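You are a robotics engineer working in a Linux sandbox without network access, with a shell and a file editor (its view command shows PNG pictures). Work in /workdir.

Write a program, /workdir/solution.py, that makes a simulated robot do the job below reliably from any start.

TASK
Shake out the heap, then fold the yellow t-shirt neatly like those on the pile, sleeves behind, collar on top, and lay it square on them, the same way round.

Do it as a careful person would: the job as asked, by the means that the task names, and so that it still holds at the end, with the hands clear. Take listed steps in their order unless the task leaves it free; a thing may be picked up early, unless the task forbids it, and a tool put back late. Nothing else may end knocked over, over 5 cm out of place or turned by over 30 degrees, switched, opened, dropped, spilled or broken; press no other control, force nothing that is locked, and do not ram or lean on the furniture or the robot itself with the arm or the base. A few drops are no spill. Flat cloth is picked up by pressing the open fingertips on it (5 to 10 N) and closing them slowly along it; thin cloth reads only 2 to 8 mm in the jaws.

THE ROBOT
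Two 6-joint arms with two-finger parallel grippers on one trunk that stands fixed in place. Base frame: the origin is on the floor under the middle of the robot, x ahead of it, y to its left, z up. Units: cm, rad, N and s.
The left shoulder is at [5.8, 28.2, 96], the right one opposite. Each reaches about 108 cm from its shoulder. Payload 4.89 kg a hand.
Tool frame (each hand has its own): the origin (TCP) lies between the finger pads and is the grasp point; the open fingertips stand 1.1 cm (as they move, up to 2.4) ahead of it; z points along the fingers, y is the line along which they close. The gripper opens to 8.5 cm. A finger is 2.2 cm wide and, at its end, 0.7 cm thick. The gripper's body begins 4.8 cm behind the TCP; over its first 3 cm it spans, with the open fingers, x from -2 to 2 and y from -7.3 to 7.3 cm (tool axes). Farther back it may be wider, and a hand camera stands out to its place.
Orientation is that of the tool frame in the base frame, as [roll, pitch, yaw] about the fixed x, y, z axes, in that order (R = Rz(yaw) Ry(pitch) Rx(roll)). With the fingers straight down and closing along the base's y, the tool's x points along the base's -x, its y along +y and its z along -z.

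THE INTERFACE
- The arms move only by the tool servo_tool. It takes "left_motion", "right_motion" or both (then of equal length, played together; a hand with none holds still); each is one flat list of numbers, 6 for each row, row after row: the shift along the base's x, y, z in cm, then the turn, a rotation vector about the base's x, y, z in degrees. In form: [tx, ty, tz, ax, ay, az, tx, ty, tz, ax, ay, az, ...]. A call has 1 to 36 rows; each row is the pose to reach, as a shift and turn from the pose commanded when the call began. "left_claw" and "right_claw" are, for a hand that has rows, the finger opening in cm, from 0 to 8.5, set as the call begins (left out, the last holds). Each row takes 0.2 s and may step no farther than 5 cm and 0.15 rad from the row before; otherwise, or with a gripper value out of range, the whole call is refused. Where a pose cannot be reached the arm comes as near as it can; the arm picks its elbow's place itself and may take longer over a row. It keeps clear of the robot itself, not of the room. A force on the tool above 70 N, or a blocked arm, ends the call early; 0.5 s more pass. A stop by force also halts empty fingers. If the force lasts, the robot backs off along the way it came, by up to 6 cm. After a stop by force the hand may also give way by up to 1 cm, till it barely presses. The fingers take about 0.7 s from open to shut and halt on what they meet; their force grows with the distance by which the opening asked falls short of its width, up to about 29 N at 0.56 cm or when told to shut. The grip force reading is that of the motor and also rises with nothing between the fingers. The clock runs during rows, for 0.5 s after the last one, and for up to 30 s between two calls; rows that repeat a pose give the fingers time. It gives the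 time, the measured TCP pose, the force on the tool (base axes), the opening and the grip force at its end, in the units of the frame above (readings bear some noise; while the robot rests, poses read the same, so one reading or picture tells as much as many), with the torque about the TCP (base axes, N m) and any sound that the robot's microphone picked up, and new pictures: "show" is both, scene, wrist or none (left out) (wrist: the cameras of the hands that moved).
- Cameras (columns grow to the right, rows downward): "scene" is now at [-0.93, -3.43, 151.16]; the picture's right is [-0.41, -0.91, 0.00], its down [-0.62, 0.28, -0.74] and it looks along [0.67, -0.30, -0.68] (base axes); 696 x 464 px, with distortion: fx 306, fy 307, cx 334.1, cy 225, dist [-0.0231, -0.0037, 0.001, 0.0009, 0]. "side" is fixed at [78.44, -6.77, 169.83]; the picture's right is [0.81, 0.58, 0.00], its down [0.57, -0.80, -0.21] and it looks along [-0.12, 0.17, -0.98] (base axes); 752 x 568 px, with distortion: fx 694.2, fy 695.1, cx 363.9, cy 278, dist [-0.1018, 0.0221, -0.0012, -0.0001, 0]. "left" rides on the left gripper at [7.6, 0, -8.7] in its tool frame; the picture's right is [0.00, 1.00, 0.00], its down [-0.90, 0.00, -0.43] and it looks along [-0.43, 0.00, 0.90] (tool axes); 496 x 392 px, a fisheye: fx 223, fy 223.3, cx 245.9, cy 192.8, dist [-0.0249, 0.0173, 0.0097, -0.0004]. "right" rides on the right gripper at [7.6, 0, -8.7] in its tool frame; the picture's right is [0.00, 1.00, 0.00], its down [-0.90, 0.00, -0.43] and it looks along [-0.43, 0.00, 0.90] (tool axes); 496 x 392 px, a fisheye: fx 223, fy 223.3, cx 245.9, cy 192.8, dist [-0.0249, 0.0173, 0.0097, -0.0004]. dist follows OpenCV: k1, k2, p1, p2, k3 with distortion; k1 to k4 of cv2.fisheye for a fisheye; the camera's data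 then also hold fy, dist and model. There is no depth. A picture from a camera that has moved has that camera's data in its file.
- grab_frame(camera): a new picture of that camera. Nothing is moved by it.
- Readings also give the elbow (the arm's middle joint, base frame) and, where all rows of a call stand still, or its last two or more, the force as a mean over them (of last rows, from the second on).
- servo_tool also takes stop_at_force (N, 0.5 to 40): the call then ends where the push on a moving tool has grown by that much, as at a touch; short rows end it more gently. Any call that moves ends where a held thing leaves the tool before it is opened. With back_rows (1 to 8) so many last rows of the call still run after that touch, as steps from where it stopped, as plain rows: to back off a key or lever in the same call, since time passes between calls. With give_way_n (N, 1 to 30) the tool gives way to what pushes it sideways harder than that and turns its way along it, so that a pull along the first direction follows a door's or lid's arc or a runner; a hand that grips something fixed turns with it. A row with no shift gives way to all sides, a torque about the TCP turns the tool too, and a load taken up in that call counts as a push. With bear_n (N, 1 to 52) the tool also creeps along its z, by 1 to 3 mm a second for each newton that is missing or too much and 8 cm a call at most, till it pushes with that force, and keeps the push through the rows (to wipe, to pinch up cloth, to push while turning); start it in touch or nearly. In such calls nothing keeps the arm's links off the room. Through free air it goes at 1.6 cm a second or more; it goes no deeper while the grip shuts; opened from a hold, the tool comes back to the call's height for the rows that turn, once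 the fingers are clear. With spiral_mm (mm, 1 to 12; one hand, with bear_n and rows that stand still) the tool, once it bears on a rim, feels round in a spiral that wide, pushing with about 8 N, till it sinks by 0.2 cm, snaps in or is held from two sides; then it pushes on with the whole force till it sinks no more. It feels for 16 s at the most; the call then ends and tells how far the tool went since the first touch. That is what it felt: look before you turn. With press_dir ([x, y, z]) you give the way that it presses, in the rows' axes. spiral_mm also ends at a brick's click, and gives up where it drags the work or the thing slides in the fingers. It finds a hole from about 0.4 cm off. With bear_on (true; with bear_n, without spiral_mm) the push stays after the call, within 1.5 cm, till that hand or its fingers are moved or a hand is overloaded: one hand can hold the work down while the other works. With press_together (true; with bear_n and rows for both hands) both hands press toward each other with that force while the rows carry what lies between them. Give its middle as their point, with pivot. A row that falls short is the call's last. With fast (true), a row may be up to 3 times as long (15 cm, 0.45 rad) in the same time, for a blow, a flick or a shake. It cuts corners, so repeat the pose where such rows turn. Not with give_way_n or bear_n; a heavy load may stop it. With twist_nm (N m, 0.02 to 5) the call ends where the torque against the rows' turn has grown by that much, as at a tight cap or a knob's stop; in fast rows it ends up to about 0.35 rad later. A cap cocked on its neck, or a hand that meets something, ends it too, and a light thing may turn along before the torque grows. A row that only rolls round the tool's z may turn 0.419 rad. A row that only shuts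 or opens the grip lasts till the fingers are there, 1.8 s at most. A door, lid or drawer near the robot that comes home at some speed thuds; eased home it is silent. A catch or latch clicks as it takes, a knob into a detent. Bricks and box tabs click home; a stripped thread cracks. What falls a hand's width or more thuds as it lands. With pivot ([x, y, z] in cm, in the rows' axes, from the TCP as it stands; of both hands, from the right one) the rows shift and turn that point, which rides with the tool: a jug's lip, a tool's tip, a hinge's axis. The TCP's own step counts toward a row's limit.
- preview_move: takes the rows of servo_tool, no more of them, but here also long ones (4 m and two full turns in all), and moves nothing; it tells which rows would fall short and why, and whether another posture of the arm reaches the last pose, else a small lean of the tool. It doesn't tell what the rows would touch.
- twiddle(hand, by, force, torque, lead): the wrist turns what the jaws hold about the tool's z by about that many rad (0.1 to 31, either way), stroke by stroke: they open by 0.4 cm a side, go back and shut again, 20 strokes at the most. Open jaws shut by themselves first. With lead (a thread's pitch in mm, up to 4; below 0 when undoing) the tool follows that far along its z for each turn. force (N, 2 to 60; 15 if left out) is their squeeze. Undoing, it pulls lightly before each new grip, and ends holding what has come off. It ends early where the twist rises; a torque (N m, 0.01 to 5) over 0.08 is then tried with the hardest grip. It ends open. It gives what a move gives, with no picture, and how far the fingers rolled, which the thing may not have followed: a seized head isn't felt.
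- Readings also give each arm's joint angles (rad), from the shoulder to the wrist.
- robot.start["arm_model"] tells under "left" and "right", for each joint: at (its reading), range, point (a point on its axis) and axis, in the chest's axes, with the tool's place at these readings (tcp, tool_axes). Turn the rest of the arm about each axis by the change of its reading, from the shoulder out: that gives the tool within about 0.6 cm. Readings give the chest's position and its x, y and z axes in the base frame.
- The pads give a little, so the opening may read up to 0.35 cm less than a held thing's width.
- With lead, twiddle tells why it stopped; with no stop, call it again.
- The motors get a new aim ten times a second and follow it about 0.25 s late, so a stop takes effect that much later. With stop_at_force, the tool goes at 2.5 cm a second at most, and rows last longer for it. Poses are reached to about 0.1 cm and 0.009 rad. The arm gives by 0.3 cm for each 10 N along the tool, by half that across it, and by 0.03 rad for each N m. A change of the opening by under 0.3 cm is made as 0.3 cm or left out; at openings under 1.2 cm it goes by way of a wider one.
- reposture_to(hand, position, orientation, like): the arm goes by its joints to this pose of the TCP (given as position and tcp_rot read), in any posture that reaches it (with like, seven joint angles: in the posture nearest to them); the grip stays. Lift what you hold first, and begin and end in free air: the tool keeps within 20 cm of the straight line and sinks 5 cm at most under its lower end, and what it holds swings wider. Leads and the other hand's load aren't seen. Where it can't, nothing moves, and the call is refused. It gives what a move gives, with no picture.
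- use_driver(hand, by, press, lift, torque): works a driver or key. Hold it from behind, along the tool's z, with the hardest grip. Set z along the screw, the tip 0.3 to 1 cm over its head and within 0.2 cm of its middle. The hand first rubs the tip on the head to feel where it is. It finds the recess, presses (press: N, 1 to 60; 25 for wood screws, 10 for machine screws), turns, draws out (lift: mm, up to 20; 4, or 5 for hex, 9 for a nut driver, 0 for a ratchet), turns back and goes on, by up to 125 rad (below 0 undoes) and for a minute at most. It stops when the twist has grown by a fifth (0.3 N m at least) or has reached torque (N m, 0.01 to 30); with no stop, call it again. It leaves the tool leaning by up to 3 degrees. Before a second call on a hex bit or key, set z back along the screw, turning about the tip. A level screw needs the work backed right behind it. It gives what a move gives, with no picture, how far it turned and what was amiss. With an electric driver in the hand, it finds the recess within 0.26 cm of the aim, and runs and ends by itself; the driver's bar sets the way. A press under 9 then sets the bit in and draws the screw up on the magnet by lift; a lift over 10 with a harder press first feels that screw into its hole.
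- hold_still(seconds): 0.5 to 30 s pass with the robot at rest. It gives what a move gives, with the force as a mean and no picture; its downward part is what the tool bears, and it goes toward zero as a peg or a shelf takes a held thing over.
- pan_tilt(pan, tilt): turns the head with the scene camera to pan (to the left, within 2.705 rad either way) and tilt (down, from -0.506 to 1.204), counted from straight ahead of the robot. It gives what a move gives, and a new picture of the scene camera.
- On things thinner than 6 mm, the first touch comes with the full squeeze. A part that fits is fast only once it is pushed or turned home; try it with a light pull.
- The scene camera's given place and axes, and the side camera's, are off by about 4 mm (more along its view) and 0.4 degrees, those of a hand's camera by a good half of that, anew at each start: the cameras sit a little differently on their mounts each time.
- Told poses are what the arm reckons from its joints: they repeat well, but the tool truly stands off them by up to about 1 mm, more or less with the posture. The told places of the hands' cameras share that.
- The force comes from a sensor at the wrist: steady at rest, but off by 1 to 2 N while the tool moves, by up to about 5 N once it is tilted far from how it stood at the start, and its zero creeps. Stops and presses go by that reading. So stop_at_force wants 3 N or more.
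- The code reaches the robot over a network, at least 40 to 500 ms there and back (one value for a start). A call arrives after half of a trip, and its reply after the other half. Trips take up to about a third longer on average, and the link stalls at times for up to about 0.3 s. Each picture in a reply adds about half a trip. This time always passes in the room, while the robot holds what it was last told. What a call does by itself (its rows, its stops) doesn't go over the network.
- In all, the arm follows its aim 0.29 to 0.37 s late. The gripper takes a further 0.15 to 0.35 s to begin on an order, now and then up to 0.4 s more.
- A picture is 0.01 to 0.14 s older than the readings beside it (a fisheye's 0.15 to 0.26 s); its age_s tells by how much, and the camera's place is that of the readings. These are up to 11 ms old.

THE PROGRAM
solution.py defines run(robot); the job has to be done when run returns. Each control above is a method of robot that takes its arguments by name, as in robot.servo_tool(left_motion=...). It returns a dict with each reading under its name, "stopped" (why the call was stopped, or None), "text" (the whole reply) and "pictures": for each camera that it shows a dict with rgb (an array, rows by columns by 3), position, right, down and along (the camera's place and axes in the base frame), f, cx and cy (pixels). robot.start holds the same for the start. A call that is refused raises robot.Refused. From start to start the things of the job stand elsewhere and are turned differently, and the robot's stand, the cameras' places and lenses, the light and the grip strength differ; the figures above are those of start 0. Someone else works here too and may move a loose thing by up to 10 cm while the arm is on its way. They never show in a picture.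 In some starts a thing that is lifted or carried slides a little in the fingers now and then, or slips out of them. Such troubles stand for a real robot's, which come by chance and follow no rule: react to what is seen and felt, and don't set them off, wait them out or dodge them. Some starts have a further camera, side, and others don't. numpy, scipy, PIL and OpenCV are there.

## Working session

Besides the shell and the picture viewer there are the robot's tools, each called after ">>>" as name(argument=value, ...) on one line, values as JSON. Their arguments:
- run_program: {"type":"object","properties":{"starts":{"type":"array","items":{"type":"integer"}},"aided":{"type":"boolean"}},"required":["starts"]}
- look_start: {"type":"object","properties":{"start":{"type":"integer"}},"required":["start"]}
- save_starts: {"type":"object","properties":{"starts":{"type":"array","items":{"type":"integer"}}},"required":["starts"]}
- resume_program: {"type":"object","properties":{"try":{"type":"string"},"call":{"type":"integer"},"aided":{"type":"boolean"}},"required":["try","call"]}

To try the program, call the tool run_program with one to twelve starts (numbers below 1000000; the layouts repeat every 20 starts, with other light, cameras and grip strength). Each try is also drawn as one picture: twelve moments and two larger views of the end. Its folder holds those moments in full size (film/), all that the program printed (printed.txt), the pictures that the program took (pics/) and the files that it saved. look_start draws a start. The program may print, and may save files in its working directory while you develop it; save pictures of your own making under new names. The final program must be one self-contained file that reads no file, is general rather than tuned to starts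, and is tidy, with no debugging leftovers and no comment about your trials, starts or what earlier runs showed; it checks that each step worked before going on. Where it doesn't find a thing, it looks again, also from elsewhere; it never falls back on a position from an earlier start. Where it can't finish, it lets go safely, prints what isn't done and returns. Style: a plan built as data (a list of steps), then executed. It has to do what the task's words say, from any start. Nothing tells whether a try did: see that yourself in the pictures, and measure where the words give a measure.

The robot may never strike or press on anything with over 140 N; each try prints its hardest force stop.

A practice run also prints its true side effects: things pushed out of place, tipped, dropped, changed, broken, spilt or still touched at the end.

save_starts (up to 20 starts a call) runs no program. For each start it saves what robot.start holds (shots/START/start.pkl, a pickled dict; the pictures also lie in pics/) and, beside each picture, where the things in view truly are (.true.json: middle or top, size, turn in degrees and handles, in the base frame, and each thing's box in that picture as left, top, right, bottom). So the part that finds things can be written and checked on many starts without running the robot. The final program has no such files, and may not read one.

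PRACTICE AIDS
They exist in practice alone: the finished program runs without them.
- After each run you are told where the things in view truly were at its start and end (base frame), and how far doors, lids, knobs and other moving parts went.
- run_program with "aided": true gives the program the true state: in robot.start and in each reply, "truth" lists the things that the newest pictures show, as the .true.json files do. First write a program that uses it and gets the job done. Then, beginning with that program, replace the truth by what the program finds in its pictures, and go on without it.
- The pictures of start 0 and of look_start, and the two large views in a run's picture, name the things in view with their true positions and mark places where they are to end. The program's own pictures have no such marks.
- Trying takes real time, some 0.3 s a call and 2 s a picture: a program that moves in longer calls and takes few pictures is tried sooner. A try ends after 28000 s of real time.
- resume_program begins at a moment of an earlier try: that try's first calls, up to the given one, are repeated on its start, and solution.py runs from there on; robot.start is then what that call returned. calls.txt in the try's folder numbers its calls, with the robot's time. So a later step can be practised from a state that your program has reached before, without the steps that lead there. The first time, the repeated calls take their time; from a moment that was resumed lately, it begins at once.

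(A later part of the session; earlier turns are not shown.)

```bash
cd /workdir && cat src/a_head.py src/b_arm.py
```

```text
"""Shakes out a t-shirt, folds it and lays it on the pile of folded ones.

The shirt is spread face up, each side is tucked under along a line from hem to
shoulder, and the strip is lifted by its middle, so that the hem falls behind the
chest, and laid on the pile. After each move a hand's camera shows how it lies.

Lengths are in cm and angles in degrees, in the base frame. A hand's pose is
[x, y, z, yaw, tilt x, tilt y]: the fingers point down and close across the
heading `yaw`, and then the whole hand leans so that they point toward `tilt`.
"""
import heapq
import itertools
from contextlib import suppress
from dataclasses import dataclass, replace
from functools import partial

import cv2
import numpy as np
from scipy import ndimage, optimize
from scipy.spatial.transform import Rotation

HANDS = ("left", "right")


class Setback(Exception):
    """A step did not work; another look may find a way on."""


def heading(degrees):
    angle = np.radians(degrees)
    return np.stack([np.cos(angle), np.sin(angle)], -1)


def bearing(vector):
    vector = np.asarray(vector)
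    return np.degrees(np.arctan2(vector[..., 1], vector[..., 0]))


def wrap(degrees, period=360.0):
    return (degrees + period / 2) % period - period / 2


def length(vector):
    return np.linalg.norm(vector, axis=-1)


def unit(vector):
    return vector / (length(vector)[..., None] + 1e-9)


def across(vector):
    """The vector turned a quarter to the left."""
    return np.stack([-vector[..., 1], vector[..., 0]], -1)


def lattice(*ranges):
    """All combinations of some values, one in each row."""
    return np.stack(np.meshgrid(*ranges, indexing="ij"), -1).reshape(-1, len(ranges))


def at_height(points, height):
    return np.concatenate([points, np.full(np.shape(points)[:-1] + (1,), height)], -1)


def spaced(polygon, gap, closed=True):
    """Points evenly along a polygon's edges."""
    corners = np.vstack([polygon, polygon[:1]]) if closed else np.asarray(polygon)
    run = np.concatenate([[0], np.cumsum(length(np.diff(corners, axis=0)))])
    marks = np.linspace(0, run[-1], max(int(run[-1] / gap), 3), endpoint=not closed)
    return np.stack([np.interp(marks, run, corners[:, k]) for k in range(2)], 1)


def box(size):
    return np.array([(-1, -1), (1, -1), (1, 1), (-1, 1)]) * np.asarray(size) / 2


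class Frame:
    """Axes on the table: the second runs along a heading, the first to the right of that."""

    def __init__(self, origin, yaw):
        self.origin, self.yaw = np.asarray(origin, float), float(yaw)
        self.axes = np.array([-across(heading(yaw)), heading(yaw)])

    def out(self, points):
        return self.origin + np.asarray(points, float) @ self.axes

    def into(self, points):
        return (points - self.origin) @ self.axes.T


# ---------------------------------------------------------------- the arms

UPPER_ARM, FOREARM, WRIST_LINK, HAND_LENGTH = 42.5, 39.2, 10.0, 24.2
SHOULDER_OFFSET, WRIST_OFFSET = 13.8, 13.3
LEAST_SPAN, LEAST_RADIUS = 14.0, 25.5
LEANS = np.array(sorted(np.arange(-30.0, 86.0, 3.0), key=abs))


def tool_axes(poses):
    way, tilt = heading(poses[..., 3]), poses[..., 4:]
    angle, axis = np.radians(length(tilt))[..., None], at_height(-across(unit(tilt)), 0.0)
    upright = at_height(-way, 0.0), at_height(across(way), 0.0), at_height(0 * way, -1.0)
    return [v * np.cos(angle) + np.cross(axis, v) * np.sin(angle)
            + axis * (axis * v).sum(-1, keepdims=True) * (1 - np.cos(angle)) for v in upright]


class Arm:
    """Where an arm's links are for a pose of its hand, with the elbow up."""

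    def __init__(self, start, hand):
        self.side = 1.0 if hand == "left" else -1.0
        self.base = np.add(start["arm_model"][hand]["point"][0], start["chest position"])

    def azimuth(self, point):
        return bearing(np.asarray(point)[..., :2] - self.base[:2])

    def reach(self, points, height, most_lean):
        """How far inside the arm's reach points at a height are, if the hand may lean outward."""
        lean = np.radians(np.linspace(0, most_lean, 12))
        rise = height - self.base[2] + HAND_LENGTH * np.cos(lean) - WRIST_LINK * np.sin(lean)
        wrist = np.sqrt(np.maximum((UPPER_ARM + FOREARM - 1) ** 2 - rise ** 2, 0)) + WRIST_LINK * np.cos(lean)
        farthest = (np.hypot(wrist, WRIST_OFFSET) + HAND_LENGTH * np.sin(lean)).max()
        radius = length(points - self.base[:2])
        return np.minimum(farthest - radius, radius - LEAST_RADIUS - 2)

    def wrist(self, poses):
        """The wrist's two joints, the arm's plane, and the reach that is left."""
        x, _, z = tool_axes(poses)
        outer = poses[..., :3] - HAND_LENGTH * z
        radius = np.maximum(length((outer - self.base)[..., :2]), WRIST_OFFSET + 1)
        turn = self.azimuth(outer) + self.side * np.degrees(np.arcsin(WRIST_OFFSET / radius))
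        normal = at_height(across(heading(turn)), 0.0)
        link = np.cross(z, normal)
        bend = length(link)
        link = unit(link)
        inner = outer - WRIST_LINK * link
        span = length(inner + self.side * WRIST_OFFSET * normal - self.base)
        spare = np.minimum.reduce([
            UPPER_ARM + FOREARM - 0.8 - span, span - LEAST_SPAN, radius - LEAST_RADIUS, 40 * (bend - 0.5),
            150 * ((x * -link).sum(-1) + 0.96), 88 - length(poses[..., 4:])])
        return outer, inner, normal, spare

    def least_lean(self, poses, spare=1.0):
        """The poses, leaning as much more, outward or inward, as it takes to reach them."""
        poses = np.array(poses, float)
        flat = poses.reshape(-1, 6)
        short = self.wrist(flat)[3] < spare
        trials = np.repeat(flat[short, None], len(LEANS), 1)
        trials[..., 4:] += LEANS[:, None] * heading(self.azimuth(trials))
        flat[short] = trials[np.arange(len(trials)), np.argmax(np.minimum(self.wrist(trials)[3], spare), 1)]
        return poses

    def balls(self, poses):
        """Spheres that cover the arm: their centres and radii."""
        x, y, z = tool_axes(poses)
        outer, inner, normal, _ = self.wrist(poses)
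        inward = -self.side * normal
        hinge = inner - WRIST_OFFSET * inward
        span = np.minimum(length(hinge - self.base), UPPER_ARM + FOREARM)[..., None]
        way = unit(hinge - self.base)
        along = (span ** 2 + UPPER_ARM ** 2 - FOREARM ** 2) / (2 * span)
        rise = np.sqrt(np.maximum(UPPER_ARM ** 2 - along ** 2, 0))
        elbow = self.base + along * way + rise * np.cross(way, normal)
        shoulder, knee = self.base + SHOULDER_OFFSET * inward, elbow + SHOULDER_OFFSET * inward
        tcp = poses[..., :3]
        parts = [(shoulder + (knee - shoulder) * k / 7, {0: 8.8, 7: 7.4}.get(k, 7.2)) for k in range(8)]
        parts += [(self.base + 0 * tcp, 9.0), (knee + 2 * inward, 6.2), (elbow + 6 * inward, 6.2)]
        parts += [(elbow + (hinge - elbow) * k / 7, 6.2 if k == 0 else 4.6) for k in range(8)]
        parts += [(hinge - 2 * inward, 4.5), ((hinge + inner) / 2, 4.3),
                  (inner + 0.2 * (inner - outer), 4.6), ((inner + outer) / 2, 4.3)]
        parts += [(tcp - back * z, 4.6) for back in (26, 20, 15)] + [(tcp - 10 * z, 3.9)]
        parts += [(tcp - 15 * z - 4 * x, 2.6), (tcp - 9.8 * z + 8.1 * x, 3.2)]
        parts += [(tcp - 6.5 * z + side * 4.7 * y, 2.5) for side in (1, -1)]
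        parts += [(tcp - 1.0 * z + side * 1.5 * y, 1.3) for side in (1, -1)]
        return np.stack([p for p, _ in parts], -2), np.array([r for _, r in parts])


@dataclass
class Room:
    """The table, the wall behind it, the pile on its board and whatever else lies about."""
    height: float
    front: float
    back: float
    right: float
    left: float
    board: Frame
    board_size: np.ndarray
    pile_top: float
    clutter: np.ndarray

    def off_pile(self, points):
        out = abs(self.board.into(points[..., :2])) - self.board_size / 2
        return length(np.maximum(out, 0)) + np.minimum(out.max(-1), 0)

    def off_things(self, points):
        gaps = [length(points - thing) - 3.0 for thing in self.clutter]
        return np.minimum.reduce([self.off_pile(points), *gaps])

    def inside(self, points):
        x, y = points[..., 0], points[..., 1]
        return np.minimum.reduce([x - self.front, self.back - x, y - self.right, self.left - y])

    def onto_table(self, points):
        return np.clip(points, [self.front + 2.5, self.right + 1.5], [self.back - 1.5, self.left - 1.5])

    def clearance(self, centres, radii):
        above, beside = centres[..., 2] - self.pile_top - 1.0, self.off_pile(centres) - 0.8
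        pile = np.where(beside > 0, np.hypot(beside, np.maximum(above, 0)), above)
        gaps = np.minimum.reduce([centres[..., 2] - self.height, self.back - 2 - centres[..., 0], pile])
        return (gaps - radii).min(-1)


def by_hand(keys):
    return {hand: [key[hand] for key in keys] for hand in keys[0]}


class Body:
    """Both arms: builds paths, checks them and plays them on the robot."""

    def __init__(self, robot):
        self.robot, self.state = robot, robot.start
        self.arms = {hand: Arm(robot.start, hand) for hand in HANDS}
        self.room = None

    def call(self, name, **arguments):
        try:
            reply = getattr(self.robot, name)(**arguments)
        except self.robot.Refused as refusal:
            raise Setback(f"the robot refused: {refusal}") from None
        if "left_position" in reply:
            self.state = reply
        return reply

    def turn(self, hand):
        return Rotation.from_euler("xyz", self.state[hand + "_tcp_rot"])

    def pose(self, hand):
        _, y, z = self.turn(hand).as_matrix().T
        place = self.state[hand + "_position"]
        tilt = np.degrees(np.arccos(np.clip(-z[2], -1, 1))) * unit(z[:2])
        y = Rotation.from_rotvec([*across(tilt), 0], degrees=True).apply(y)
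        azimuth = self.arms[hand].azimuth(place)
        return np.array([*place, azimuth + wrap(bearing(y) - 90 - azimuth), *tilt])

    def poses(self, hands=HANDS):
        return {hand: self.pose(hand) for hand in hands}

    def width(self, hand):
        return self.state[hand + "_width"]

    def options(self, hand, point, yaw, stiff, sway):
        """The best poses at a point that are in reach and clear of the room, and their costs.

        `stiff` is how many degrees of lean one degree off the yaw is worth. With `sway` both
        fingertips stay at the same height, and the hand leans as nearly by that much as it can."""
        arm = self.arms[hand]
        if sway is not None:
            twist, lean = lattice(np.arange(-90, 91, 7.5), np.arange(-25, 46, 5.0)).T
            tilt = lean[:, None] * heading(yaw + twist)
            lean = lean - sway
        else:
            twist, lean, way = lattice(np.arange(-90, 91, 30.0), np.arange(0, 86, 6.0), np.arange(0, 360, 30.0)).T
            twist, lean, way = (values[(lean > 0) | (way == 0)] for values in (twist, lean, way))
            tilt = lean[:, None] * heading(arm.azimuth(point) + way)
        trials = np.column_stack([np.tile(point, (len(tilt), 1)), yaw + twist, tilt])
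        reach = arm.wrist(trials)[3] - 1e3 * (abs(trials[:, 3] - arm.azimuth(point)) > 165)
        cost = stiff * abs(twist) + abs(lean) + 25 * np.maximum(1.0 - reach, 0) + 1e3 * (reach < 0)
        order = np.argsort(cost)[:48]
        trials, cost = trials[order], cost[order]
        if self.room is not None:
            gaps = self.room.clearance(*arm.balls(trials))
            cost += (gaps < 0) * (500 - 50 * gaps)
        order = np.argsort(cost)
        return trials[order], cost[order]

    def stances(self, points, yaws, stiff, sways=None):
        """The best poses for one or both hands that keep the arms off each other."""
        choices = {hand: self.options(hand, point, yaws[hand], stiff, sways and sways[hand])
                   for hand, point in points.items()}
        poses = {hand: trials[0] for hand, (trials, _) in choices.items()}
        if len(poses) == 1 or self.apart(poses["left"], poses["right"]) > 0.5:
            return poses
        (lefts, left_cost), (rights, right_cost) = choices["left"], choices["right"]
        gaps = self.apart(lefts[:, None], rights[None])
        cost = left_cost[:, None] + right_cost + 60 * np.maximum(0.5 - gaps, 0)
        i, j = np.unravel_index(cost.argmin(), cost.shape)
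        return {"left": lefts[i], "right": rights[j]}

    def apart(self, left, right):
        """The room that poses of the two hands leave between the arms."""
        (a, a_radii), (b, b_radii) = self.arms["left"].balls(left), self.arms["right"].balls(right)
        square = (a * a).sum(-1)[..., None] + (b * b).sum(-1)[..., None, :] - 2 * a @ np.swapaxes(b, -1, -2)
        return (np.sqrt(np.maximum(square, 0)) - a_radii[:, None] - b_radii).min((-2, -1)) - 2.5

    def route(self, keys, begin=None, step=4.7, swing=7.8):
        """Rows through key poses (a list for each hand), at most a step apart."""
        begin = begin or self.poses()
        hands = list(keys)
        knots = np.stack([np.array([begin[hand], *keys[hand]], float) for hand in hands], 1)
        shares = np.linspace(0, 1, 9)[1:, None, None]
        fine = np.concatenate([knots[:1]] + [a + (b - a) * shares for a, b in zip(knots, knots[1:])])
        for i, hand in enumerate(hands):
            fine[1:-1, i] = self.arms[hand].least_lean(fine[1:-1, i], 0.3)
        change = np.diff(fine, axis=0)
        turned = abs(change[..., 3]) + length(change[..., 4:])
        need = np.maximum(length(change[..., :3]) / step, turned / swing).max(1).reshape(-1, 8) + 1e-6
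        need *= (np.ceil(need.sum(1) - 0.02).clip(1) / need.sum(1))[:, None]
        clock = np.concatenate([[0], np.cumsum(need)])
        ticks = np.arange(1, round(clock[-1]) + 1)
        return {hand: np.stack([np.interp(ticks, clock, fine[:, i, k]) for k in range(6)], 1)
                for i, hand in enumerate(hands)}

    def margin(self, rows, begin=None, caution=0.0):
        """The least room that is left along the rows: below zero they cannot be played."""
        begin = begin or self.poses()
        gaps = [0.7 * (self.apart(*(rows.get(hand, begin[hand][None]) for hand in HANDS)).min() - caution)]
        for hand, poses in rows.items():
            gaps.append(self.arms[hand].wrist(poses)[3].min())
            if self.room is not None:
                gaps.append(self.room.clearance(*self.arms[hand].balls(poses)).min())
        return min(gaps)

    def course_margin(self, keys):
        """The margin along key poses from the first on, with a hand that has none parked."""
        begin = {**{hand: self.parked(hand) for hand in HANDS}, **keys[0]}
        return self.margin(self.route(by_hand(keys), begin, step=7.0, swing=15.0), begin)

    def play(self, rows, show=None, **options):
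        count = len(next(iter(rows.values())))
        for first in range(0, count, 36):
            for hand, poses in rows.items():
                poses = poses[first:first + 36]
                turns = Rotation.from_matrix(np.stack(tool_axes(poses), -1)) * self.turn(hand).inv()
                shifts = poses[:, :3] - self.state[hand + "_position"]
                options[hand + "_motion"] = np.hstack([shifts, turns.as_rotvec(degrees=True)]).ravel().tolist()
            if show and first + 36 >= count:
                options["show"] = show
            reply = self.call("servo_tool", **options)
            if reply["stopped"]:
                break
            if any(length(self.pose(hand)[:3] - poses[:first + 36][-1, :3]) > 2.0 for hand, poses in rows.items()):
                raise Setback("a move fell short")
        return reply

    def go(self, keys, step=4.7, claw=None, rest=0, **options):
        """Moves through key poses (each for one or both hands); a setback if the hands don't arrive."""
        rows = self.route(by_hand(keys), step=step)
        rows = {hand: np.vstack([poses] + [poses[-1]] * rest) for hand, poses in rows.items()}
        if claw is not None:
            options.update({hand + "_claw": claw for hand in rows})
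        reply = self.play(rows, **options)
        if reply["stopped"]:
            raise Setback("a move was stopped: " + reply["stopped"])
        return reply

    def nudge(self, hands, shift=(0.0, 0.0), rows=1, claw=None, **options):
        """Shifts hands a little along the table, or holds them still."""
        for hand in hands:
            options[hand + "_motion"] = [float(value) for k in range(1, rows + 1)
                                         for value in (*np.multiply(shift, k / rows), 0, 0, 0, 0)]
            if claw is not None:
                options[hand + "_claw"] = claw
        return self.call("servo_tool", **options)

    def above(self, poses, rise):
        return {hand: self.arms[hand].least_lean(pose + [0, 0, rise, 0, 0, 0]) for hand, pose in poses.items()}

    def parked(self, hand):
        yaw = 35.0 if hand == "left" else -5.0
        return np.array([*(self.arms[hand].base[:2] + 52 * heading(yaw)), 108.0, yaw, 0.0, 0.0])

    def stations(self, hand, begin, goal):
        """Where an empty hand may pass: over its start, over its goal, and at places to its own side."""
        arm, floor = self.arms[hand], self.room.height + 14 if self.room is not None else 0.0
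        ends = [np.array([*pose[:2], max(pose[2], floor), *pose[3:]]) for pose in (begin, goal)]
        asides = [[*(pose[:2] + 20 * arm.side * across(heading(arm.azimuth(pose)))), pose[2] + 8, pose[3], 0, 0]
                  for pose in ends]
        return arm.least_lean([*ends, self.parked(hand), *asides])

    def way_to(self, goals, caution):
        """Key poses that take both hands to their goals by the shortest clear way."""
        begin = self.poses()
        stations = [self.stations(hand, begin[hand], goals[hand]) for hand in HANDS]
        rows = [np.maximum(length(gaps[..., :3]) / 4.7, length(gaps[..., 3:]) / 7.8)
                for gaps in (poses[:, None] - poses for poses in stations)]

        def key(node):
            return {hand: poses[k] for hand, poses, k in zip(HANDS, stations, node)}

        def time(a, b):
            return 1 + max(rows[0][a[0], b[0]], rows[1][a[1], b[1]])

        def squeeze_between(a, b):
            margin = self.margin(self.route(by_hand([key(b)]), key(a)), key(a), caution)
            given = [self.margin({}, key(end), caution) for end in {a, b} & {(0, 0), goal}]
            return max(min([0.0, *given]) - margin - 0.2, 0)

        nodes, goal = set(itertools.product(range(len(stations[0])), repeat=2)), (1, 1)
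        queue = [(0.0, 0.0, [(0, 0)], 0.0)]
        while True:
            guess, cost, path, squeeze = heapq.heappop(queue)
            if path[-1] not in nodes:
                continue
            if squeeze < 0:
                squeeze = squeeze_between(*path[-2:])
                heapq.heappush(queue, (guess + 60 * squeeze, cost + 60 * squeeze, path, squeeze))
            elif squeeze > 1.5 + caution:
                raise Setback("there is no clear way for the arms")
            elif path[-1] == goal:
                break
            else:
                nodes.remove(path[-1])
                for node in nodes:
                    reached = cost + time(path[-1], node)
                    heapq.heappush(queue, (reached + time(node, goal) - (node == goal), reached, path + [node], -1.0))
        keys = [begin]
        for poses in (*map(key, path), goals):
            if max(abs(poses[hand] - keys[-1][hand]).max() for hand in HANDS) > 0.3:
                keys.append(poses)
        return keys[1:] or [goals]

    def part(self):
        """Moves the arms a little off each other."""
        shifts = np.pad(lattice([-6, 0, 6], [-6, 0, 6], [1.5, 5]), ((0, 0), (0, 3)))
        trials, cramped = [], []
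        for hand, arm in self.arms.items():
            trials.append(arm.least_lean(self.pose(hand) + shifts))
            gaps = [arm.wrist(trials[-1])[3]] + [room.clearance(*arm.balls(trials[-1])) for room in [self.room] if room]
            cramped.append(-np.min(gaps, 0).clip(None, 0))
        merit = self.apart(trials[0][:, None], trials[1][None]) - 20 * np.add.outer(*cramped)
        best = np.unravel_index(merit.argmax(), merit.shape)
        with suppress(Setback):
            self.go([{hand: poses[k] for hand, poses, k in zip(HANDS, trials, best)}])

    def transit(self, goals, **options):
        """Takes the hands to their goals, by a wider way if the first is blocked; one that has no goal parks."""
        goals = {hand: goals.get(hand, self.parked(hand)) for hand in HANDS}
        for caution in (0.0, 3.0):
            with suppress(Setback):
                return self.go(self.way_to(goals, caution), **options)
            self.part()
        raise Setback("there is no clear way for the arms")
```

```bash
cd /workdir && cat src/c_cam.py src/d_fit.py src/e_see.py
```

```text
# ---------------------------------------------------------------- the cameras

def lens(offsets):
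    """Where a fisheye shows offsets (right, down, along), in radians from its middle."""
    radius = length(offsets[..., :2])
    return unit(offsets[..., :2]) * np.arctan2(radius, offsets[..., 2])[..., None]


def in_view(angles, opening=8.5):
    """How far directions are from the rim of a hand camera's picture and from the gripper in it."""
    side, down = abs(angles[..., 0]), angles[..., 1]
    inner = 0.038 * opening - 0.04
    finger = np.maximum.reduce([0.04 + 0.008 * opening - down, inner - side,
                                np.minimum(side - inner - 0.15 - 1.2 * down, 0.3 - down)])
    return np.minimum.reduce([1.06 - length(angles), down + 0.85, 0.53 - down, finger])


def project(picture, points):
    """Pixel places of points in a hand camera's picture, and whether it shows them."""
    angles = lens((points - picture["position"]) @ np.array([picture[axis] for axis in ("right", "down", "along")]).T)
    square = (angles ** 2).sum(-1, keepdims=True)
    bent = angles * np.polyval([*picture["dist"][::-1], 1.0], square)
    pixels = bent * [picture["f"], picture["fy"]] + [picture["cx"], picture["cy"]]
    framed = ((pixels >= 1) & (pixels <= np.subtract(picture["rgb"].shape[1::-1], 2))).all(-1)
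    return pixels, framed & (in_view(angles, picture["opening"]) > 0)


class Grid:
    """A square of a level plane, as seen from above: x runs up the rows and y to the left."""

    def __init__(self, centre, half, scale):
        self.scale, self.size = scale, int(2 * half * scale)
        self.corner = np.asarray(centre[:2], float) + half
        steps = np.arange(self.size) / scale
        self.points = self.corner - np.stack(np.meshgrid(steps, steps, indexing="ij"), -1)

    def cells(self, points):
        return (self.corner - points) * self.scale

    def at(self, image, points):
        cells = np.moveaxis(self.cells(np.asarray(points, float)), -1, 0)
        return ndimage.map_coordinates(image, cells.reshape(2, -1), order=1, mode="nearest").reshape(cells.shape[1:])

    def view(self, picture, height):
        """The picture laid on the plane at a height, and the cells that it shows."""
        pixels, seen = project(picture, at_height(self.points, height))
        pixels = pixels.astype(np.float32)
        return cv2.remap(picture["rgb"], pixels[..., 0], pixels[..., 1], cv2.INTER_CUBIC).astype(np.float32), seen

    def fill(self, points):
        """The cells within the convex hull of points."""
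        mask = np.zeros((self.size, self.size), np.uint8)
        hull = cv2.convexHull(np.round(self.cells(points)[:, ::-1] * 16).astype(np.int32))
        return cv2.fillConvexPoly(mask, hull, 1, shift=4) > 0

    def outline(self, mask):
        contours = cv2.findContours(mask.astype(np.uint8), cv2.RETR_EXTERNAL, cv2.CHAIN_APPROX_NONE)[0]
        return self.corner - max(contours, key=len)[:, 0, ::-1] / self.scale

    def depth(self, mask):
        """Distance from the mask's edge: above zero inside it, below zero outside."""
        inner, outer = (cv2.distanceTransform(m.astype(np.uint8), cv2.DIST_L2, 5) for m in (mask, ~mask))
        return np.where(mask, inner - 0.5, 0.5 - outer) / self.scale

    def area(self, mask):
        return mask.sum() / self.scale ** 2

    def opened(self, mask, radius):
        """The mask without the parts that are too narrow for a disc."""
        core = self.depth(mask) > radius
        return mask & (self.depth(core) >= -radius) if core.any() else core

    def pieces(self, mask, least):
        """The mask's connected parts of at least an area, the largest first."""
        labels, count = ndimage.label(mask)
        sizes = np.bincount(labels.ravel(), minlength=count + 1)[1:] / self.scale ** 2
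        return [labels == k + 1 for k in np.argsort(-sizes) if sizes[k] >= least]


def tints(image):
    """For each cell, the logarithms of red and blue against green, and that of green."""
    red, green, blue = np.moveaxis(np.log(cv2.GaussianBlur(image, (0, 0), 0.7).clip(0) + 4), -1, 0)
    return np.dstack([red - green, blue - green, green])


class Sight:
    """A picture laid on a level plane, and what is yellow or blue in it."""

    def __init__(self, grid, picture, height):
        self.grid, self.picture, self.height = grid, picture, height
        self.image, self.seen = grid.view(picture, height)
        self.tint = tints(self.image)
        self.red, self.blue, self.light = np.moveaxis(self.tint - picture["ground"], -1, 0)
        glare = np.clip((self.image[..., 1] - 170) / 60, 0, 1)
        self.yellow = self.seen & (self.blue < 0.12 * glare - 0.32) & (self.red < 0.33) & (self.light > -1.7)
        self.azure = self.seen & (self.blue - self.red > 0.55) & (self.light > -1.2)

    def shadow_of(self, polygon, top):
        """The cells that a block on the plane covers in this view."""
        eye = self.picture["position"]
        cast = eye[:2] + (polygon - eye[:2]) * (eye[2] - self.height) / (eye[2] - top)
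        return self.grid.fill(np.vstack([polygon, cast]))


def ground_tint(picture):
    """The tint of the table: the commonest one of the warm, fairly light parts of a picture."""
    tint = tints(picture["rgb"].astype(np.float32))[::3, ::3].reshape(-1, 3)
    warmth = tint[:, 0] - tint[:, 1]
    wood = (warmth > 0.12) & (tint[:, 1] > -0.45) & (tint[:, 2] > np.percentile(tint[:, 2], 55))
    return np.median(tint[wood] if wood.sum() > 200 else tint, 0)


def rectangle(points, yaw):
    """The smallest rectangle round points: its frame, turned as near as can be to a heading, and size."""
    angle = cv2.minAreaRect(points.astype(np.float32))[2]
    frame = Frame([0, 0], yaw + wrap(angle - yaw, 90))
    low, high = frame.into(points).min(0), frame.into(points).max(0)
    return Frame(frame.out((low + high) / 2), frame.yaw), high - low


# ---------------------------------------------------------------- the shape of a t-shirt

# Half the outline of a t-shirt that lies flat: across from its middle, and up from its hem.
PATTERN = np.array([(0, 0), (17.6, 0), (17.6, 28.8), (21, 27.6), (26.3, 36.3), (14.6, 43.6), (6.5, 46.8),
                    (5.8, 47.8), (3, 46.3), (0, 45.9)])
HALF_WIDTH, SHIRT_LENGTH = PATTERN[1, 0], PATTERN[:, 1].max()
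CHEST = 22.0   # from the print's middle to the collar's tips
SIDES = (1, -1)


def mirrored(points):
    return np.vstack([points, np.asarray(points)[::-1] * [-1, 1]])


def refine(misses, guesses, scales):
    fits = [optimize.least_squares(lambda step: misses(guess + step * scales), np.ones(len(scales)), loss="cauchy",
                                   f_scale=0.6, diff_step=0.05, max_nfev=20) for guess in np.subtract(guesses, scales)]
    best = int(np.argmin([fit.cost for fit in fits]))
    return guesses[best] + (fits[best].x - 1) * scales, fits[best].fun


def find_print(sight, within):
    """The middle of the print within a mask, and the heading from its dark part to its red one."""
    grid = sight.grid
    ink = ndimage.binary_opening(within & sight.seen & ~sight.yellow, iterations=2)
    around = sight.yellow & (grid.depth(ink) > -2.5)
    if not around.any():
        return None, None
    dark = (sight.red < 0.2) & (sight.blue > -0.17) & (sight.light < np.median(sight.light[around]) - 0.35)
    reds, darks = grid.pieces(ink & (sight.red > 0.33), 4), grid.pieces(ink & dark, 12)
    if not reds and not darks:
        return None, None
    middles = [grid.points[pieces[0]].mean(0) for pieces in (reds, darks) if pieces]
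    whole = len(middles) == 2 and 4 < length(middles[0] - middles[1]) < 10
    return np.mean(middles, 0), bearing(middles[0] - middles[1]) if whole else None


class Shirt:
    """How the shirt lies on the table, as far as a picture tells."""

    def __init__(self, sight, mask, pile):
        self.sight, self.grid, self.mask = sight, sight.grid, mask
        self.depth, self.area = self.grid.depth(mask), self.grid.area(mask)
        self.plain_to_see = (-self.grid.depth(pile & sight.yellow) - 0.5).clip(0, 1)
        self.outline = spaced(self.grid.outline(mask), 0.5)
        self.centre = self.grid.points[mask].mean(0)
        self.print, self.print_yaw = find_print(sight, mask)
        self.skirt = self.fit_skirt() if self.area > 850 else None
        self.front, self.size = self.fit_front() if self.print_yaw is not None else (None, 0.0)

    def within(self, points):
        return self.grid.at(self.depth, points)

    def off_outline(self, points):
        """How far points are from the outline, as far as it can be told from the pile."""
        return self.within(points) * self.grid.at(self.plain_to_see, points)

    def creases(self):
        """The points at which the cloth is darker than round about them."""
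        cloth = ndimage.binary_erosion(self.sight.yellow & (self.depth > 0.6), iterations=3).astype(np.float32)
        near, far = (cv2.GaussianBlur(self.sight.light * cloth, (0, 0), blur)
                     / (cv2.GaussianBlur(cloth, (0, 0), blur) + 1e-6) for blur in (1.5, 6.0))
        return self.grid.points[(cloth > 0) & (near - far < -0.06)]

    def inset(self, point, distance):
        """A place a little inside a point of the outline, and the heading into the cloth there."""
        near = self.mask & (length(self.grid.points - point) < 4.5)
        inward = unit(self.grid.points[near].mean(0) - point)
        return point + distance * inward, bearing(inward)

    def tips(self):
        """The middles and areas of the narrow ends that stick out of a heap."""
        narrow = ndimage.binary_opening(self.mask & ~self.grid.opened(self.mask, 2.6), iterations=2)
        return [(self.grid.points[piece].mean(0), self.grid.area(piece)) for piece in self.grid.pieces(narrow, 0.4)]

    def corners(self):
        """The two points of the outline that are farthest apart, and the one farthest from their line."""
        gaps = length(self.outline[:, None] - self.outline)
        first, second = self.outline[list(np.unravel_index(gaps.argmax(), gaps.shape))]
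        return first, second, self.outline[abs((self.outline - first) @ across(second - first)).argmax()]

    def extent(self, frame, places, axis):
        """Where the cloth begins and ends along one axis of a frame, at places on the other."""
        steps = np.arange(-32.0, 56.0, 0.2)
        points = np.stack(np.broadcast_arrays(steps, np.reshape(places, (-1, 1)))[::1 - 2 * axis], -1)
        cloth = self.within(frame.out(points)) > 0
        return steps[cloth.argmax(1)] * cloth.any(1), steps[::-1][cloth[:, ::-1].argmax(1)] * cloth.any(1)

    def skirt_guesses(self, edges):
        """The few poses at which the hem and the sides next to it fit the outline best."""
        bare = mirrored(spaced([(0.5, -3), (HALF_WIDTH + 3, -3), (HALF_WIDTH + 3, 18)], 3.0, False))
        inner = lattice(np.arange(-13, 14, 6.5), np.arange(4, 23, 6.0))
        shifts = lattice(np.arange(-6, 7, 2.0), np.arange(-28, -11, 2.0))[:, None]
        trials = []
        for yaw in np.arange(0, 360, 6.0):
            frame = Frame(self.centre, yaw)
            on, off, under = (self.within(frame.out(part + shifts)) for part in (edges, bare, inner))
            cost = abs(on).clip(0, 3).mean(1) + (off + 1).clip(0, 3).mean(1) + (1 - under).clip(0, 3).mean(1)
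            if self.print is not None:
                cost += 0.15 * abs(frame.into(self.print)[0] - shifts[:, 0, 0])
            if self.print_yaw is not None:
                cost += abs(wrap(yaw - self.print_yaw)) > 50
            trials.append((cost.min(), *frame.out(shifts[cost.argmin(), 0]), yaw))
        trials = np.array(trials)
        peaks = trials[trials[:, 0] == ndimage.minimum_filter1d(trials[:, 0], 11, mode="wrap")]
        return peaks[np.argsort(peaks[:, 0])[:4], 1:]

    def fit_skirt(self):
        """The frame in which the hem and the sides next to it lie open, if they do.

        The print tells which edge is the hem; where it does not show, the hem is the edge far from the creases."""
        edges = mirrored(spaced([(0.5, 0), (HALF_WIDTH, 0), (HALF_WIDTH, 20)], 1.5, False))
        creases, best, least = self.creases(), None, 2.65
        for guess in self.skirt_guesses(edges):
            pose, misses = refine(lambda pose: self.within(Frame(pose[:2], pose[2]).out(edges)), guess[None], [1, 1, 3])
            frame = Frame(pose[:2], pose[2])
            corners = frame.into(self.hem_corners(frame))
            if self.print_yaw is None:
                doubt = 3 * ((frame.into(creases)[:, 1] < 12).sum() + 16) / (len(creases) + 64)
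            else:
                doubt = 0.3 + abs(wrap(frame.yaw - self.print_yaw)) / 13
            doubt += abs(misses).clip(0, 4).mean()
            if corners[0, 0] - corners[1, 0] < 36.5 and abs(corners[:, 1] - 1).max() < 3.0 and doubt < least:
                best, least = frame, doubt
        return best

    def hem_corners(self, frame):
        aside, up = frame.into(self.outline).T
        return self.outline[[np.argmax(side * aside - 1.1 * up) for side in SIDES]]

    def fit_front(self):
        """If the shirt lies face up at full length: its frame, from print, collar and hem, and that length."""
        hem = spaced([(-7.5, 0), (7.5, 0)], 1.0, False)
        collar = mirrored(spaced([(8.0, 46.2), *PATTERN[6:]], 0.7, False)) - [0, SHIRT_LENGTH]
        sides = lattice([-HALF_WIDTH, HALF_WIDTH], [3, 6, 9, 12])

        def misses(pose):
            frame, (size, hem_skew, collar_skew) = Frame(pose[:2], pose[2]), pose[3:]
            edges = np.vstack([hem + hem[:, ::-1] * hem_skew, collar + collar[:, :1] * [0, collar_skew] + [0, size]])
            priors = [2 * frame.into(self.print)[0], 5 * hem_skew, 8 * collar_skew, 0.2 * (size - SHIRT_LENGTH)]
            return np.concatenate([self.off_outline(frame.out(edges)), priors,
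                                   self.off_outline(frame.out(sides)).clip(-2.5, 2.5)])

        guesses = []
        for turn in (-8, 0, 8):
            frame = Frame(self.print, self.print_yaw + turn)
            low, high = (np.median(ends) for ends in self.extent(frame, [-2, 0, 2], 1))
            if self.grid.at(self.plain_to_see, frame.out([0, low])) < 1:
                low = high + 1.8 - SHIRT_LENGTH
            guesses.append([*frame.out([0, low]), frame.yaw, high - low + 1.8, 0, 0])
        pose, miss = refine(misses, np.array(guesses), np.array([1, 1, 2, 1, 0.05, 0.05]))
        frame, size = Frame(pose[:2], pose[2]), pose[3]
        whole = abs(size - SHIRT_LENGTH + 0.6) < 4.2 and abs(size - frame.into(self.print)[1] - CHEST) < 2.0
        flat = abs(miss[:-len(sides)]).mean() < 0.5 and abs(pose[4:]).max() < 0.22
        return (frame, size) if whole and flat else (None, 0.0)

    def edge(self, side):
        """A side's edge as a line (its distance from the middle at hem and collar), and its greatest bulge."""
        levels = np.linspace(2.5, self.size - 5.5, 40)
        distances = side * self.extent(self.front, levels, 0)[int(side > 0)]
        line = np.polyfit(levels, distances, 1)
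        return np.polyval(line, [0, self.size]), abs(distances - np.polyval(line, levels)).max()

# ---------------------------------------------------------------- looking

USUAL_TABLE = 75.0
LOOKOUTS = ((52, 25), (48, -12), (48, 65), (72, 20))


def find_board(sights):
    """The points of the blue board that lies under something yellow."""
    grid = sights[0].grid
    azure, yellow = (np.any([getattr(sight, colour) for sight in sights], 0) for colour in ("azure", "yellow"))
    rims = [azure & (grid.depth(piece) > -5) for piece in grid.pieces(yellow, 80)]
    rim = max(rims, key=np.sum, default=azure & False)
    pieces = grid.pieces(rim, 3)
    return grid.points[np.any(pieces, 0)] if pieces and grid.area(rim) > 15 else None


def find_level(pictures, grid, heights, chosen):
    """The height at which two pictures agree best on the cells that `chosen` picks from each."""
    def likeness(height):
        sights = [Sight(grid, picture, height) for picture in pictures]
        cells = ndimage.binary_erosion(chosen(sights[0]) & chosen(sights[1]), iterations=3)
        a, b = ((sight.tint - cv2.GaussianBlur(sight.tint, (0, 0), 2.0))[cells] * [1, 1, 0.5] for sight in sights)
        return (a * b).sum() / np.sqrt((a * a).sum() * (b * b).sum() + 1e-9)

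    rough = max(heights, key=likeness)
    return max(rough + np.arange(-0.8, 0.9, 0.2), key=likeness)


def find_edge(sights, start, way, stretch):
    """How far from a point the table goes on in a direction, judged along a stretch across it."""
    steps = np.arange(0.0, 100.0, 0.5)
    lines = start + steps[:, None, None] * way + np.arange(*stretch, 1.0)[:, None] * across(way)
    strength, known = np.zeros(len(steps)), np.zeros(len(steps), bool)
    for sight in sights:
        grid = sight.grid
        plain = grid.at(grid.depth(sight.seen & ~sight.yellow & ~sight.azure), lines) > 2
        change = np.dstack([grid.at(layer, lines + way) - grid.at(layer, lines - way)
                            for layer in (sight.red, sight.blue, 0.3 * sight.light)])
        for k in np.flatnonzero(plain.sum(1) >= 20):
            along = length(ndimage.uniform_filter1d(change[k, plain[k]], 5, axis=0))
            strength[k], known[k] = max(strength[k], np.percentile(along, 30)), True
    found = np.flatnonzero(strength > 0.075)
    if len(found):
        return steps[found[0] + strength[found[0]:found[0] + 5].argmax()]
    return steps[known].max() if known.any() else 0.0


def survey(pictures, centre):
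    """The room, from two pictures of one camera on either side of the pile and one of the other."""
    def bare(sight):
        return sight.seen & (sight.grid.depth(sight.yellow | sight.azure) < -1.5)

    def cloth(sight):
        return sight.seen & (sight.grid.depth(sight.yellow) > -2.5) & (length(sight.grid.points - centre) < 17)

    height = find_level(pictures[:2], Grid(centre, 48, 1.5), USUAL_TABLE + np.arange(-12, 12.5, 1.0), bare)
    points = find_board([Sight(Grid(centre, 36, 4), picture, height + 0.7) for picture in pictures[:2]])
    if points is None:
        raise Setback("the pile is not to be seen")
    board, size = rectangle(points, 0.0)
    centre = board.origin
    top = find_level(pictures[:2], Grid(centre, 20, 3), height + np.arange(1.0, 16.0, 0.8), cloth)
    grid = Grid(centre + [20, 25], 95, 2)
    sights = [Sight(grid, picture, height) for picture in pictures]
    rim = size.max() / 2
    front, back, right, left = (
        centre[axis] + sign * (rim + find_edge(sights, centre + sign * rim * way, sign * way, stretch))
        for axis, sign, way, stretch in ((0, -1, heading(0), (-45, 25)), (0, 1, heading(0), (-25, 45)),
                                         (1, -1, heading(90), (-12, 50)), (1, 1, heading(90), (-50, 12))))
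    room = Room(height, front, back, right, left, board, size, top + 1.2, np.zeros((0, 2)))
    odd = np.any([sight.seen & ((sight.blue - sight.red > 0.35) | (sight.light < -1.0))
                  & (grid.depth(sight.yellow) < -6) for sight in sights[:2]], 0)
    odd &= (room.inside(grid.points) > 3) & (room.off_pile(grid.points) > 4)
    for piece in grid.pieces(ndimage.binary_closing(odd, iterations=4), 12):
        room.clutter = np.vstack([room.clutter, spaced(grid.outline(piece), 4.0)])
    return room, sights


@dataclass
class Top:
    """The top of the pile, in the board's frame."""
    bounds: np.ndarray   # its lowest and its highest coordinates
    bulk: np.ndarray     # the same for its edges without what sticks out
    mark: np.ndarray     # where its print is, if that shows


class Eyes:
    """Takes the hands' cameras to where they see something."""

    def __init__(self, body):
        self.body = body
        self.mounts = {}
        for hand in HANDS:
            picture, back = body.state["pictures"][hand], body.turn(hand).inv()
            self.mounts[hand] = (back.apply(picture["position"] - np.array(body.state[hand + "_position"])),
                                 back.apply([picture[axis] for axis in ("right", "down", "along")]))

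    def picture(self, hand):
        """The picture of a hand's camera that came with the last reply."""
        picture = self.body.state["pictures"][hand]
        return dict(picture, opening=self.body.width(hand), ground=ground_tint(picture))

    def from_above(self, places):
        """Pictures from hands that hang high over places on the table."""
        goals = {hand: self.body.arms[hand].least_lean([*place, USUAL_TABLE + 46, 0, 0, 0])
                 for hand, place in places.items()}
        self.body.transit(goals, claw=8.5, rest=1, show="wrist")
        return [self.picture(hand) for hand in places]

    def find_room(self):
        picture = self.picture("left")
        for lookout in (*LOOKOUTS, None):
            points = find_board([Sight(Grid(picture["position"], 70, 2), picture, USUAL_TABLE)])
            if points is not None:
                break
            if lookout is None:
                raise Setback("the pile is not to be seen")
            picture, = self.from_above({"left": lookout})
        centre = (points.min(0) + points.max(0)) / 2
        pictures = self.from_above({"left": centre + [-2, -20]})
        pictures += self.from_above({"left": centre + [12, 26], "right": centre + [10, -24]})
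        self.body.room, sights = survey(pictures, centre)
        return sights

    def look(self, points, height, distance, over=None):
        """A picture of points at a height, from as nearly over a place (or their middle) as can be."""
        body = self.body
        centre = (points.min(0) + points.max(0)) / 2 if over is None else over
        best = None
        for hand, arm in body.arms.items():
            azimuth = arm.azimuth(centre)
            out, aside, rise, yaw = lattice(np.arange(-20, 13, 4.0), [-8, 0, 8], [0, 5, 10, 15], np.arange(-90, 91, 45)).T
            places = Frame(centre, azimuth).out(np.column_stack([aside, out]))
            poses = arm.least_lean(np.column_stack([places, height + distance + rise, azimuth + yaw, 0 * places]))
            axes = np.stack(tool_axes(poses), 1)
            eyes = poses[:, :3] + self.mounts[hand][0] @ axes
            offsets = (at_height(points, height) - eyes[:, None]) @ np.swapaxes(self.mounts[hand][1] @ axes, 1, 2)
            gaps = np.minimum.reduce([arm.wrist(poses)[3], body.room.clearance(*arm.balls(poses)), body.apart(
                *(poses if other == hand else body.parked(other) for other in HANDS)) - 1])
            cost = 500 * np.maximum(0.03 - in_view(lens(offsets)).min(1), 0) + length(eyes[:, :2] - centre)
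            cost += 0.5 * rise + 0.06 * abs(yaw) + 1e3 * (gaps < 0)
            if best is None or cost.min() < best[0]:
                best = cost.min(), hand, poses[cost.argmin()]
        body.transit({best[1]: best[2]}, claw=8.5, rest=1, show="wrist")
        return self.picture(best[1])

    def pile_in(self, sight):
        room = self.body.room
        return sight.shadow_of(room.board.out(box(room.board_size)), room.pile_top)

    def cloth_in(self, sight):
        """The largest piece of yellow cloth that lies beside the pile, with its print."""
        room, grid = self.body.room, sight.grid
        pieces = grid.pieces(sight.yellow & ~self.pile_in(sight) & (room.inside(grid.points) > -12), 70)
        if not pieces:
            return None
        return ndimage.binary_fill_holes(ndimage.binary_closing(pieces[0], iterations=2))

    def pile_moved(self, picture):
        """Whether a picture shows the board outside its known place; if so it is found anew."""
        room = self.body.room
        grid = Grid(room.board.origin, 32, 4)
        off = room.off_pile(grid.points)
        if grid.area(Sight(grid, picture, room.height + 1.1).azure & (off > 1.5) & (off < 10)) < 15:
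            return False
        picture = self.look(room.board.out(box(room.board_size + 16)), room.height, 42)
        points = find_board([Sight(grid, picture, room.height + 1.1)])
        if points is not None:
            board, size = rectangle(points, room.board.yaw)
            if abs(size - room.board_size).max() < 3.0:
                room.board = board
        return True

    def find_shirt(self, outline):
        """Looks where the shirt should be, and elsewhere till the whole of it is in view.

        Gives None if there is no cloth beside the pile."""
        room, shirt = self.body.room, None
        places = [[(room.front + room.back) / 2, y] for y in np.linspace(room.right + 20, min(room.left - 20, 95), 3)]
        for attempt in range(7):
            picture = self.look(outline, room.height, 26 + 4 * min(attempt, 3))
            self.pile_moved(picture)
            grid = Grid((outline.min(0) + outline.max(0)) / 2, 48, 4)
            sight = Sight(grid, picture, room.height + 0.9)
            mask = self.cloth_in(sight)
            if mask is not None:
                shirt = Shirt(sight, mask, self.pile_in(sight))
                if grid.depth(np.pad(sight.seen[1:-1, 1:-1], 1))[mask].min() > 0.7:
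                    break
                outline = spaced(grid.outline(grid.depth(mask) > -5), 6.0)
            elif places:
                outline = places.pop(0) + box([60, 60])
            else:
                break
        return shirt

    def view_pile(self, rise, margin, *places):
        """Measures the pile, up to a margin round its board and at a height over its top.

        Each part is taken from the picture that was made most nearly over it."""
        room = self.body.room
        for _ in range(3):
            outline, height = room.board.out(box(room.board_size + 6)), room.pile_top + rise
            pictures = [self.look(outline, height, 26, room.board.out(place)) for place in places]
            if not self.pile_moved(pictures[-1]):
                break
        grid = Grid(room.board.origin, 30, 5)
        sights = [Sight(grid, picture, height) for picture in pictures]
        nearest = np.argmin([length(grid.points - sight.picture["position"][:2]) + 1e3 * ~sight.seen
                             for sight in sights], 0)
        yellow = np.choose(nearest, [sight.yellow for sight in sights]) & (room.off_pile(grid.points) < margin)
        pieces = [piece for piece in grid.pieces(grid.opened(yellow, 0.3), 100)
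                  if room.off_pile(grid.points[piece].mean(0)) < 0]
        if not pieces:
            raise Setback("the pile is not to be seen")
        mark, _ = find_print(sights[0], grid.fill(grid.points[pieces[0]]))
        cloth = room.board.into(grid.points[pieces[0]])
        lines = [(cloth[:, axis], np.round(cloth[:, 1 - axis])) for axis in (0, 1)]
        bulk = [[np.median([end(values[line == k]) for k in np.unique(line)]) for values, line in lines]
                for end in (np.min, np.max)]
        return Top(np.array([cloth.min(0), cloth.max(0)]), np.array(bulk), mark if mark is None else room.board.into(mark))

    def still_there(self, shirt, hand, point):
        """Whether a hand that hangs over a point sees the cloth there as it lay."""
        grid = Grid(point, 7, 3)
        sight = Sight(grid, self.picture(hand), self.body.room.height + 0.9)
        cells = sight.seen & (shirt.within(grid.points) > 1.0) & (length(grid.points - point) < 7)
        return grid.area(cells) < 6 or sight.yellow[cells].mean() > 0.55
```

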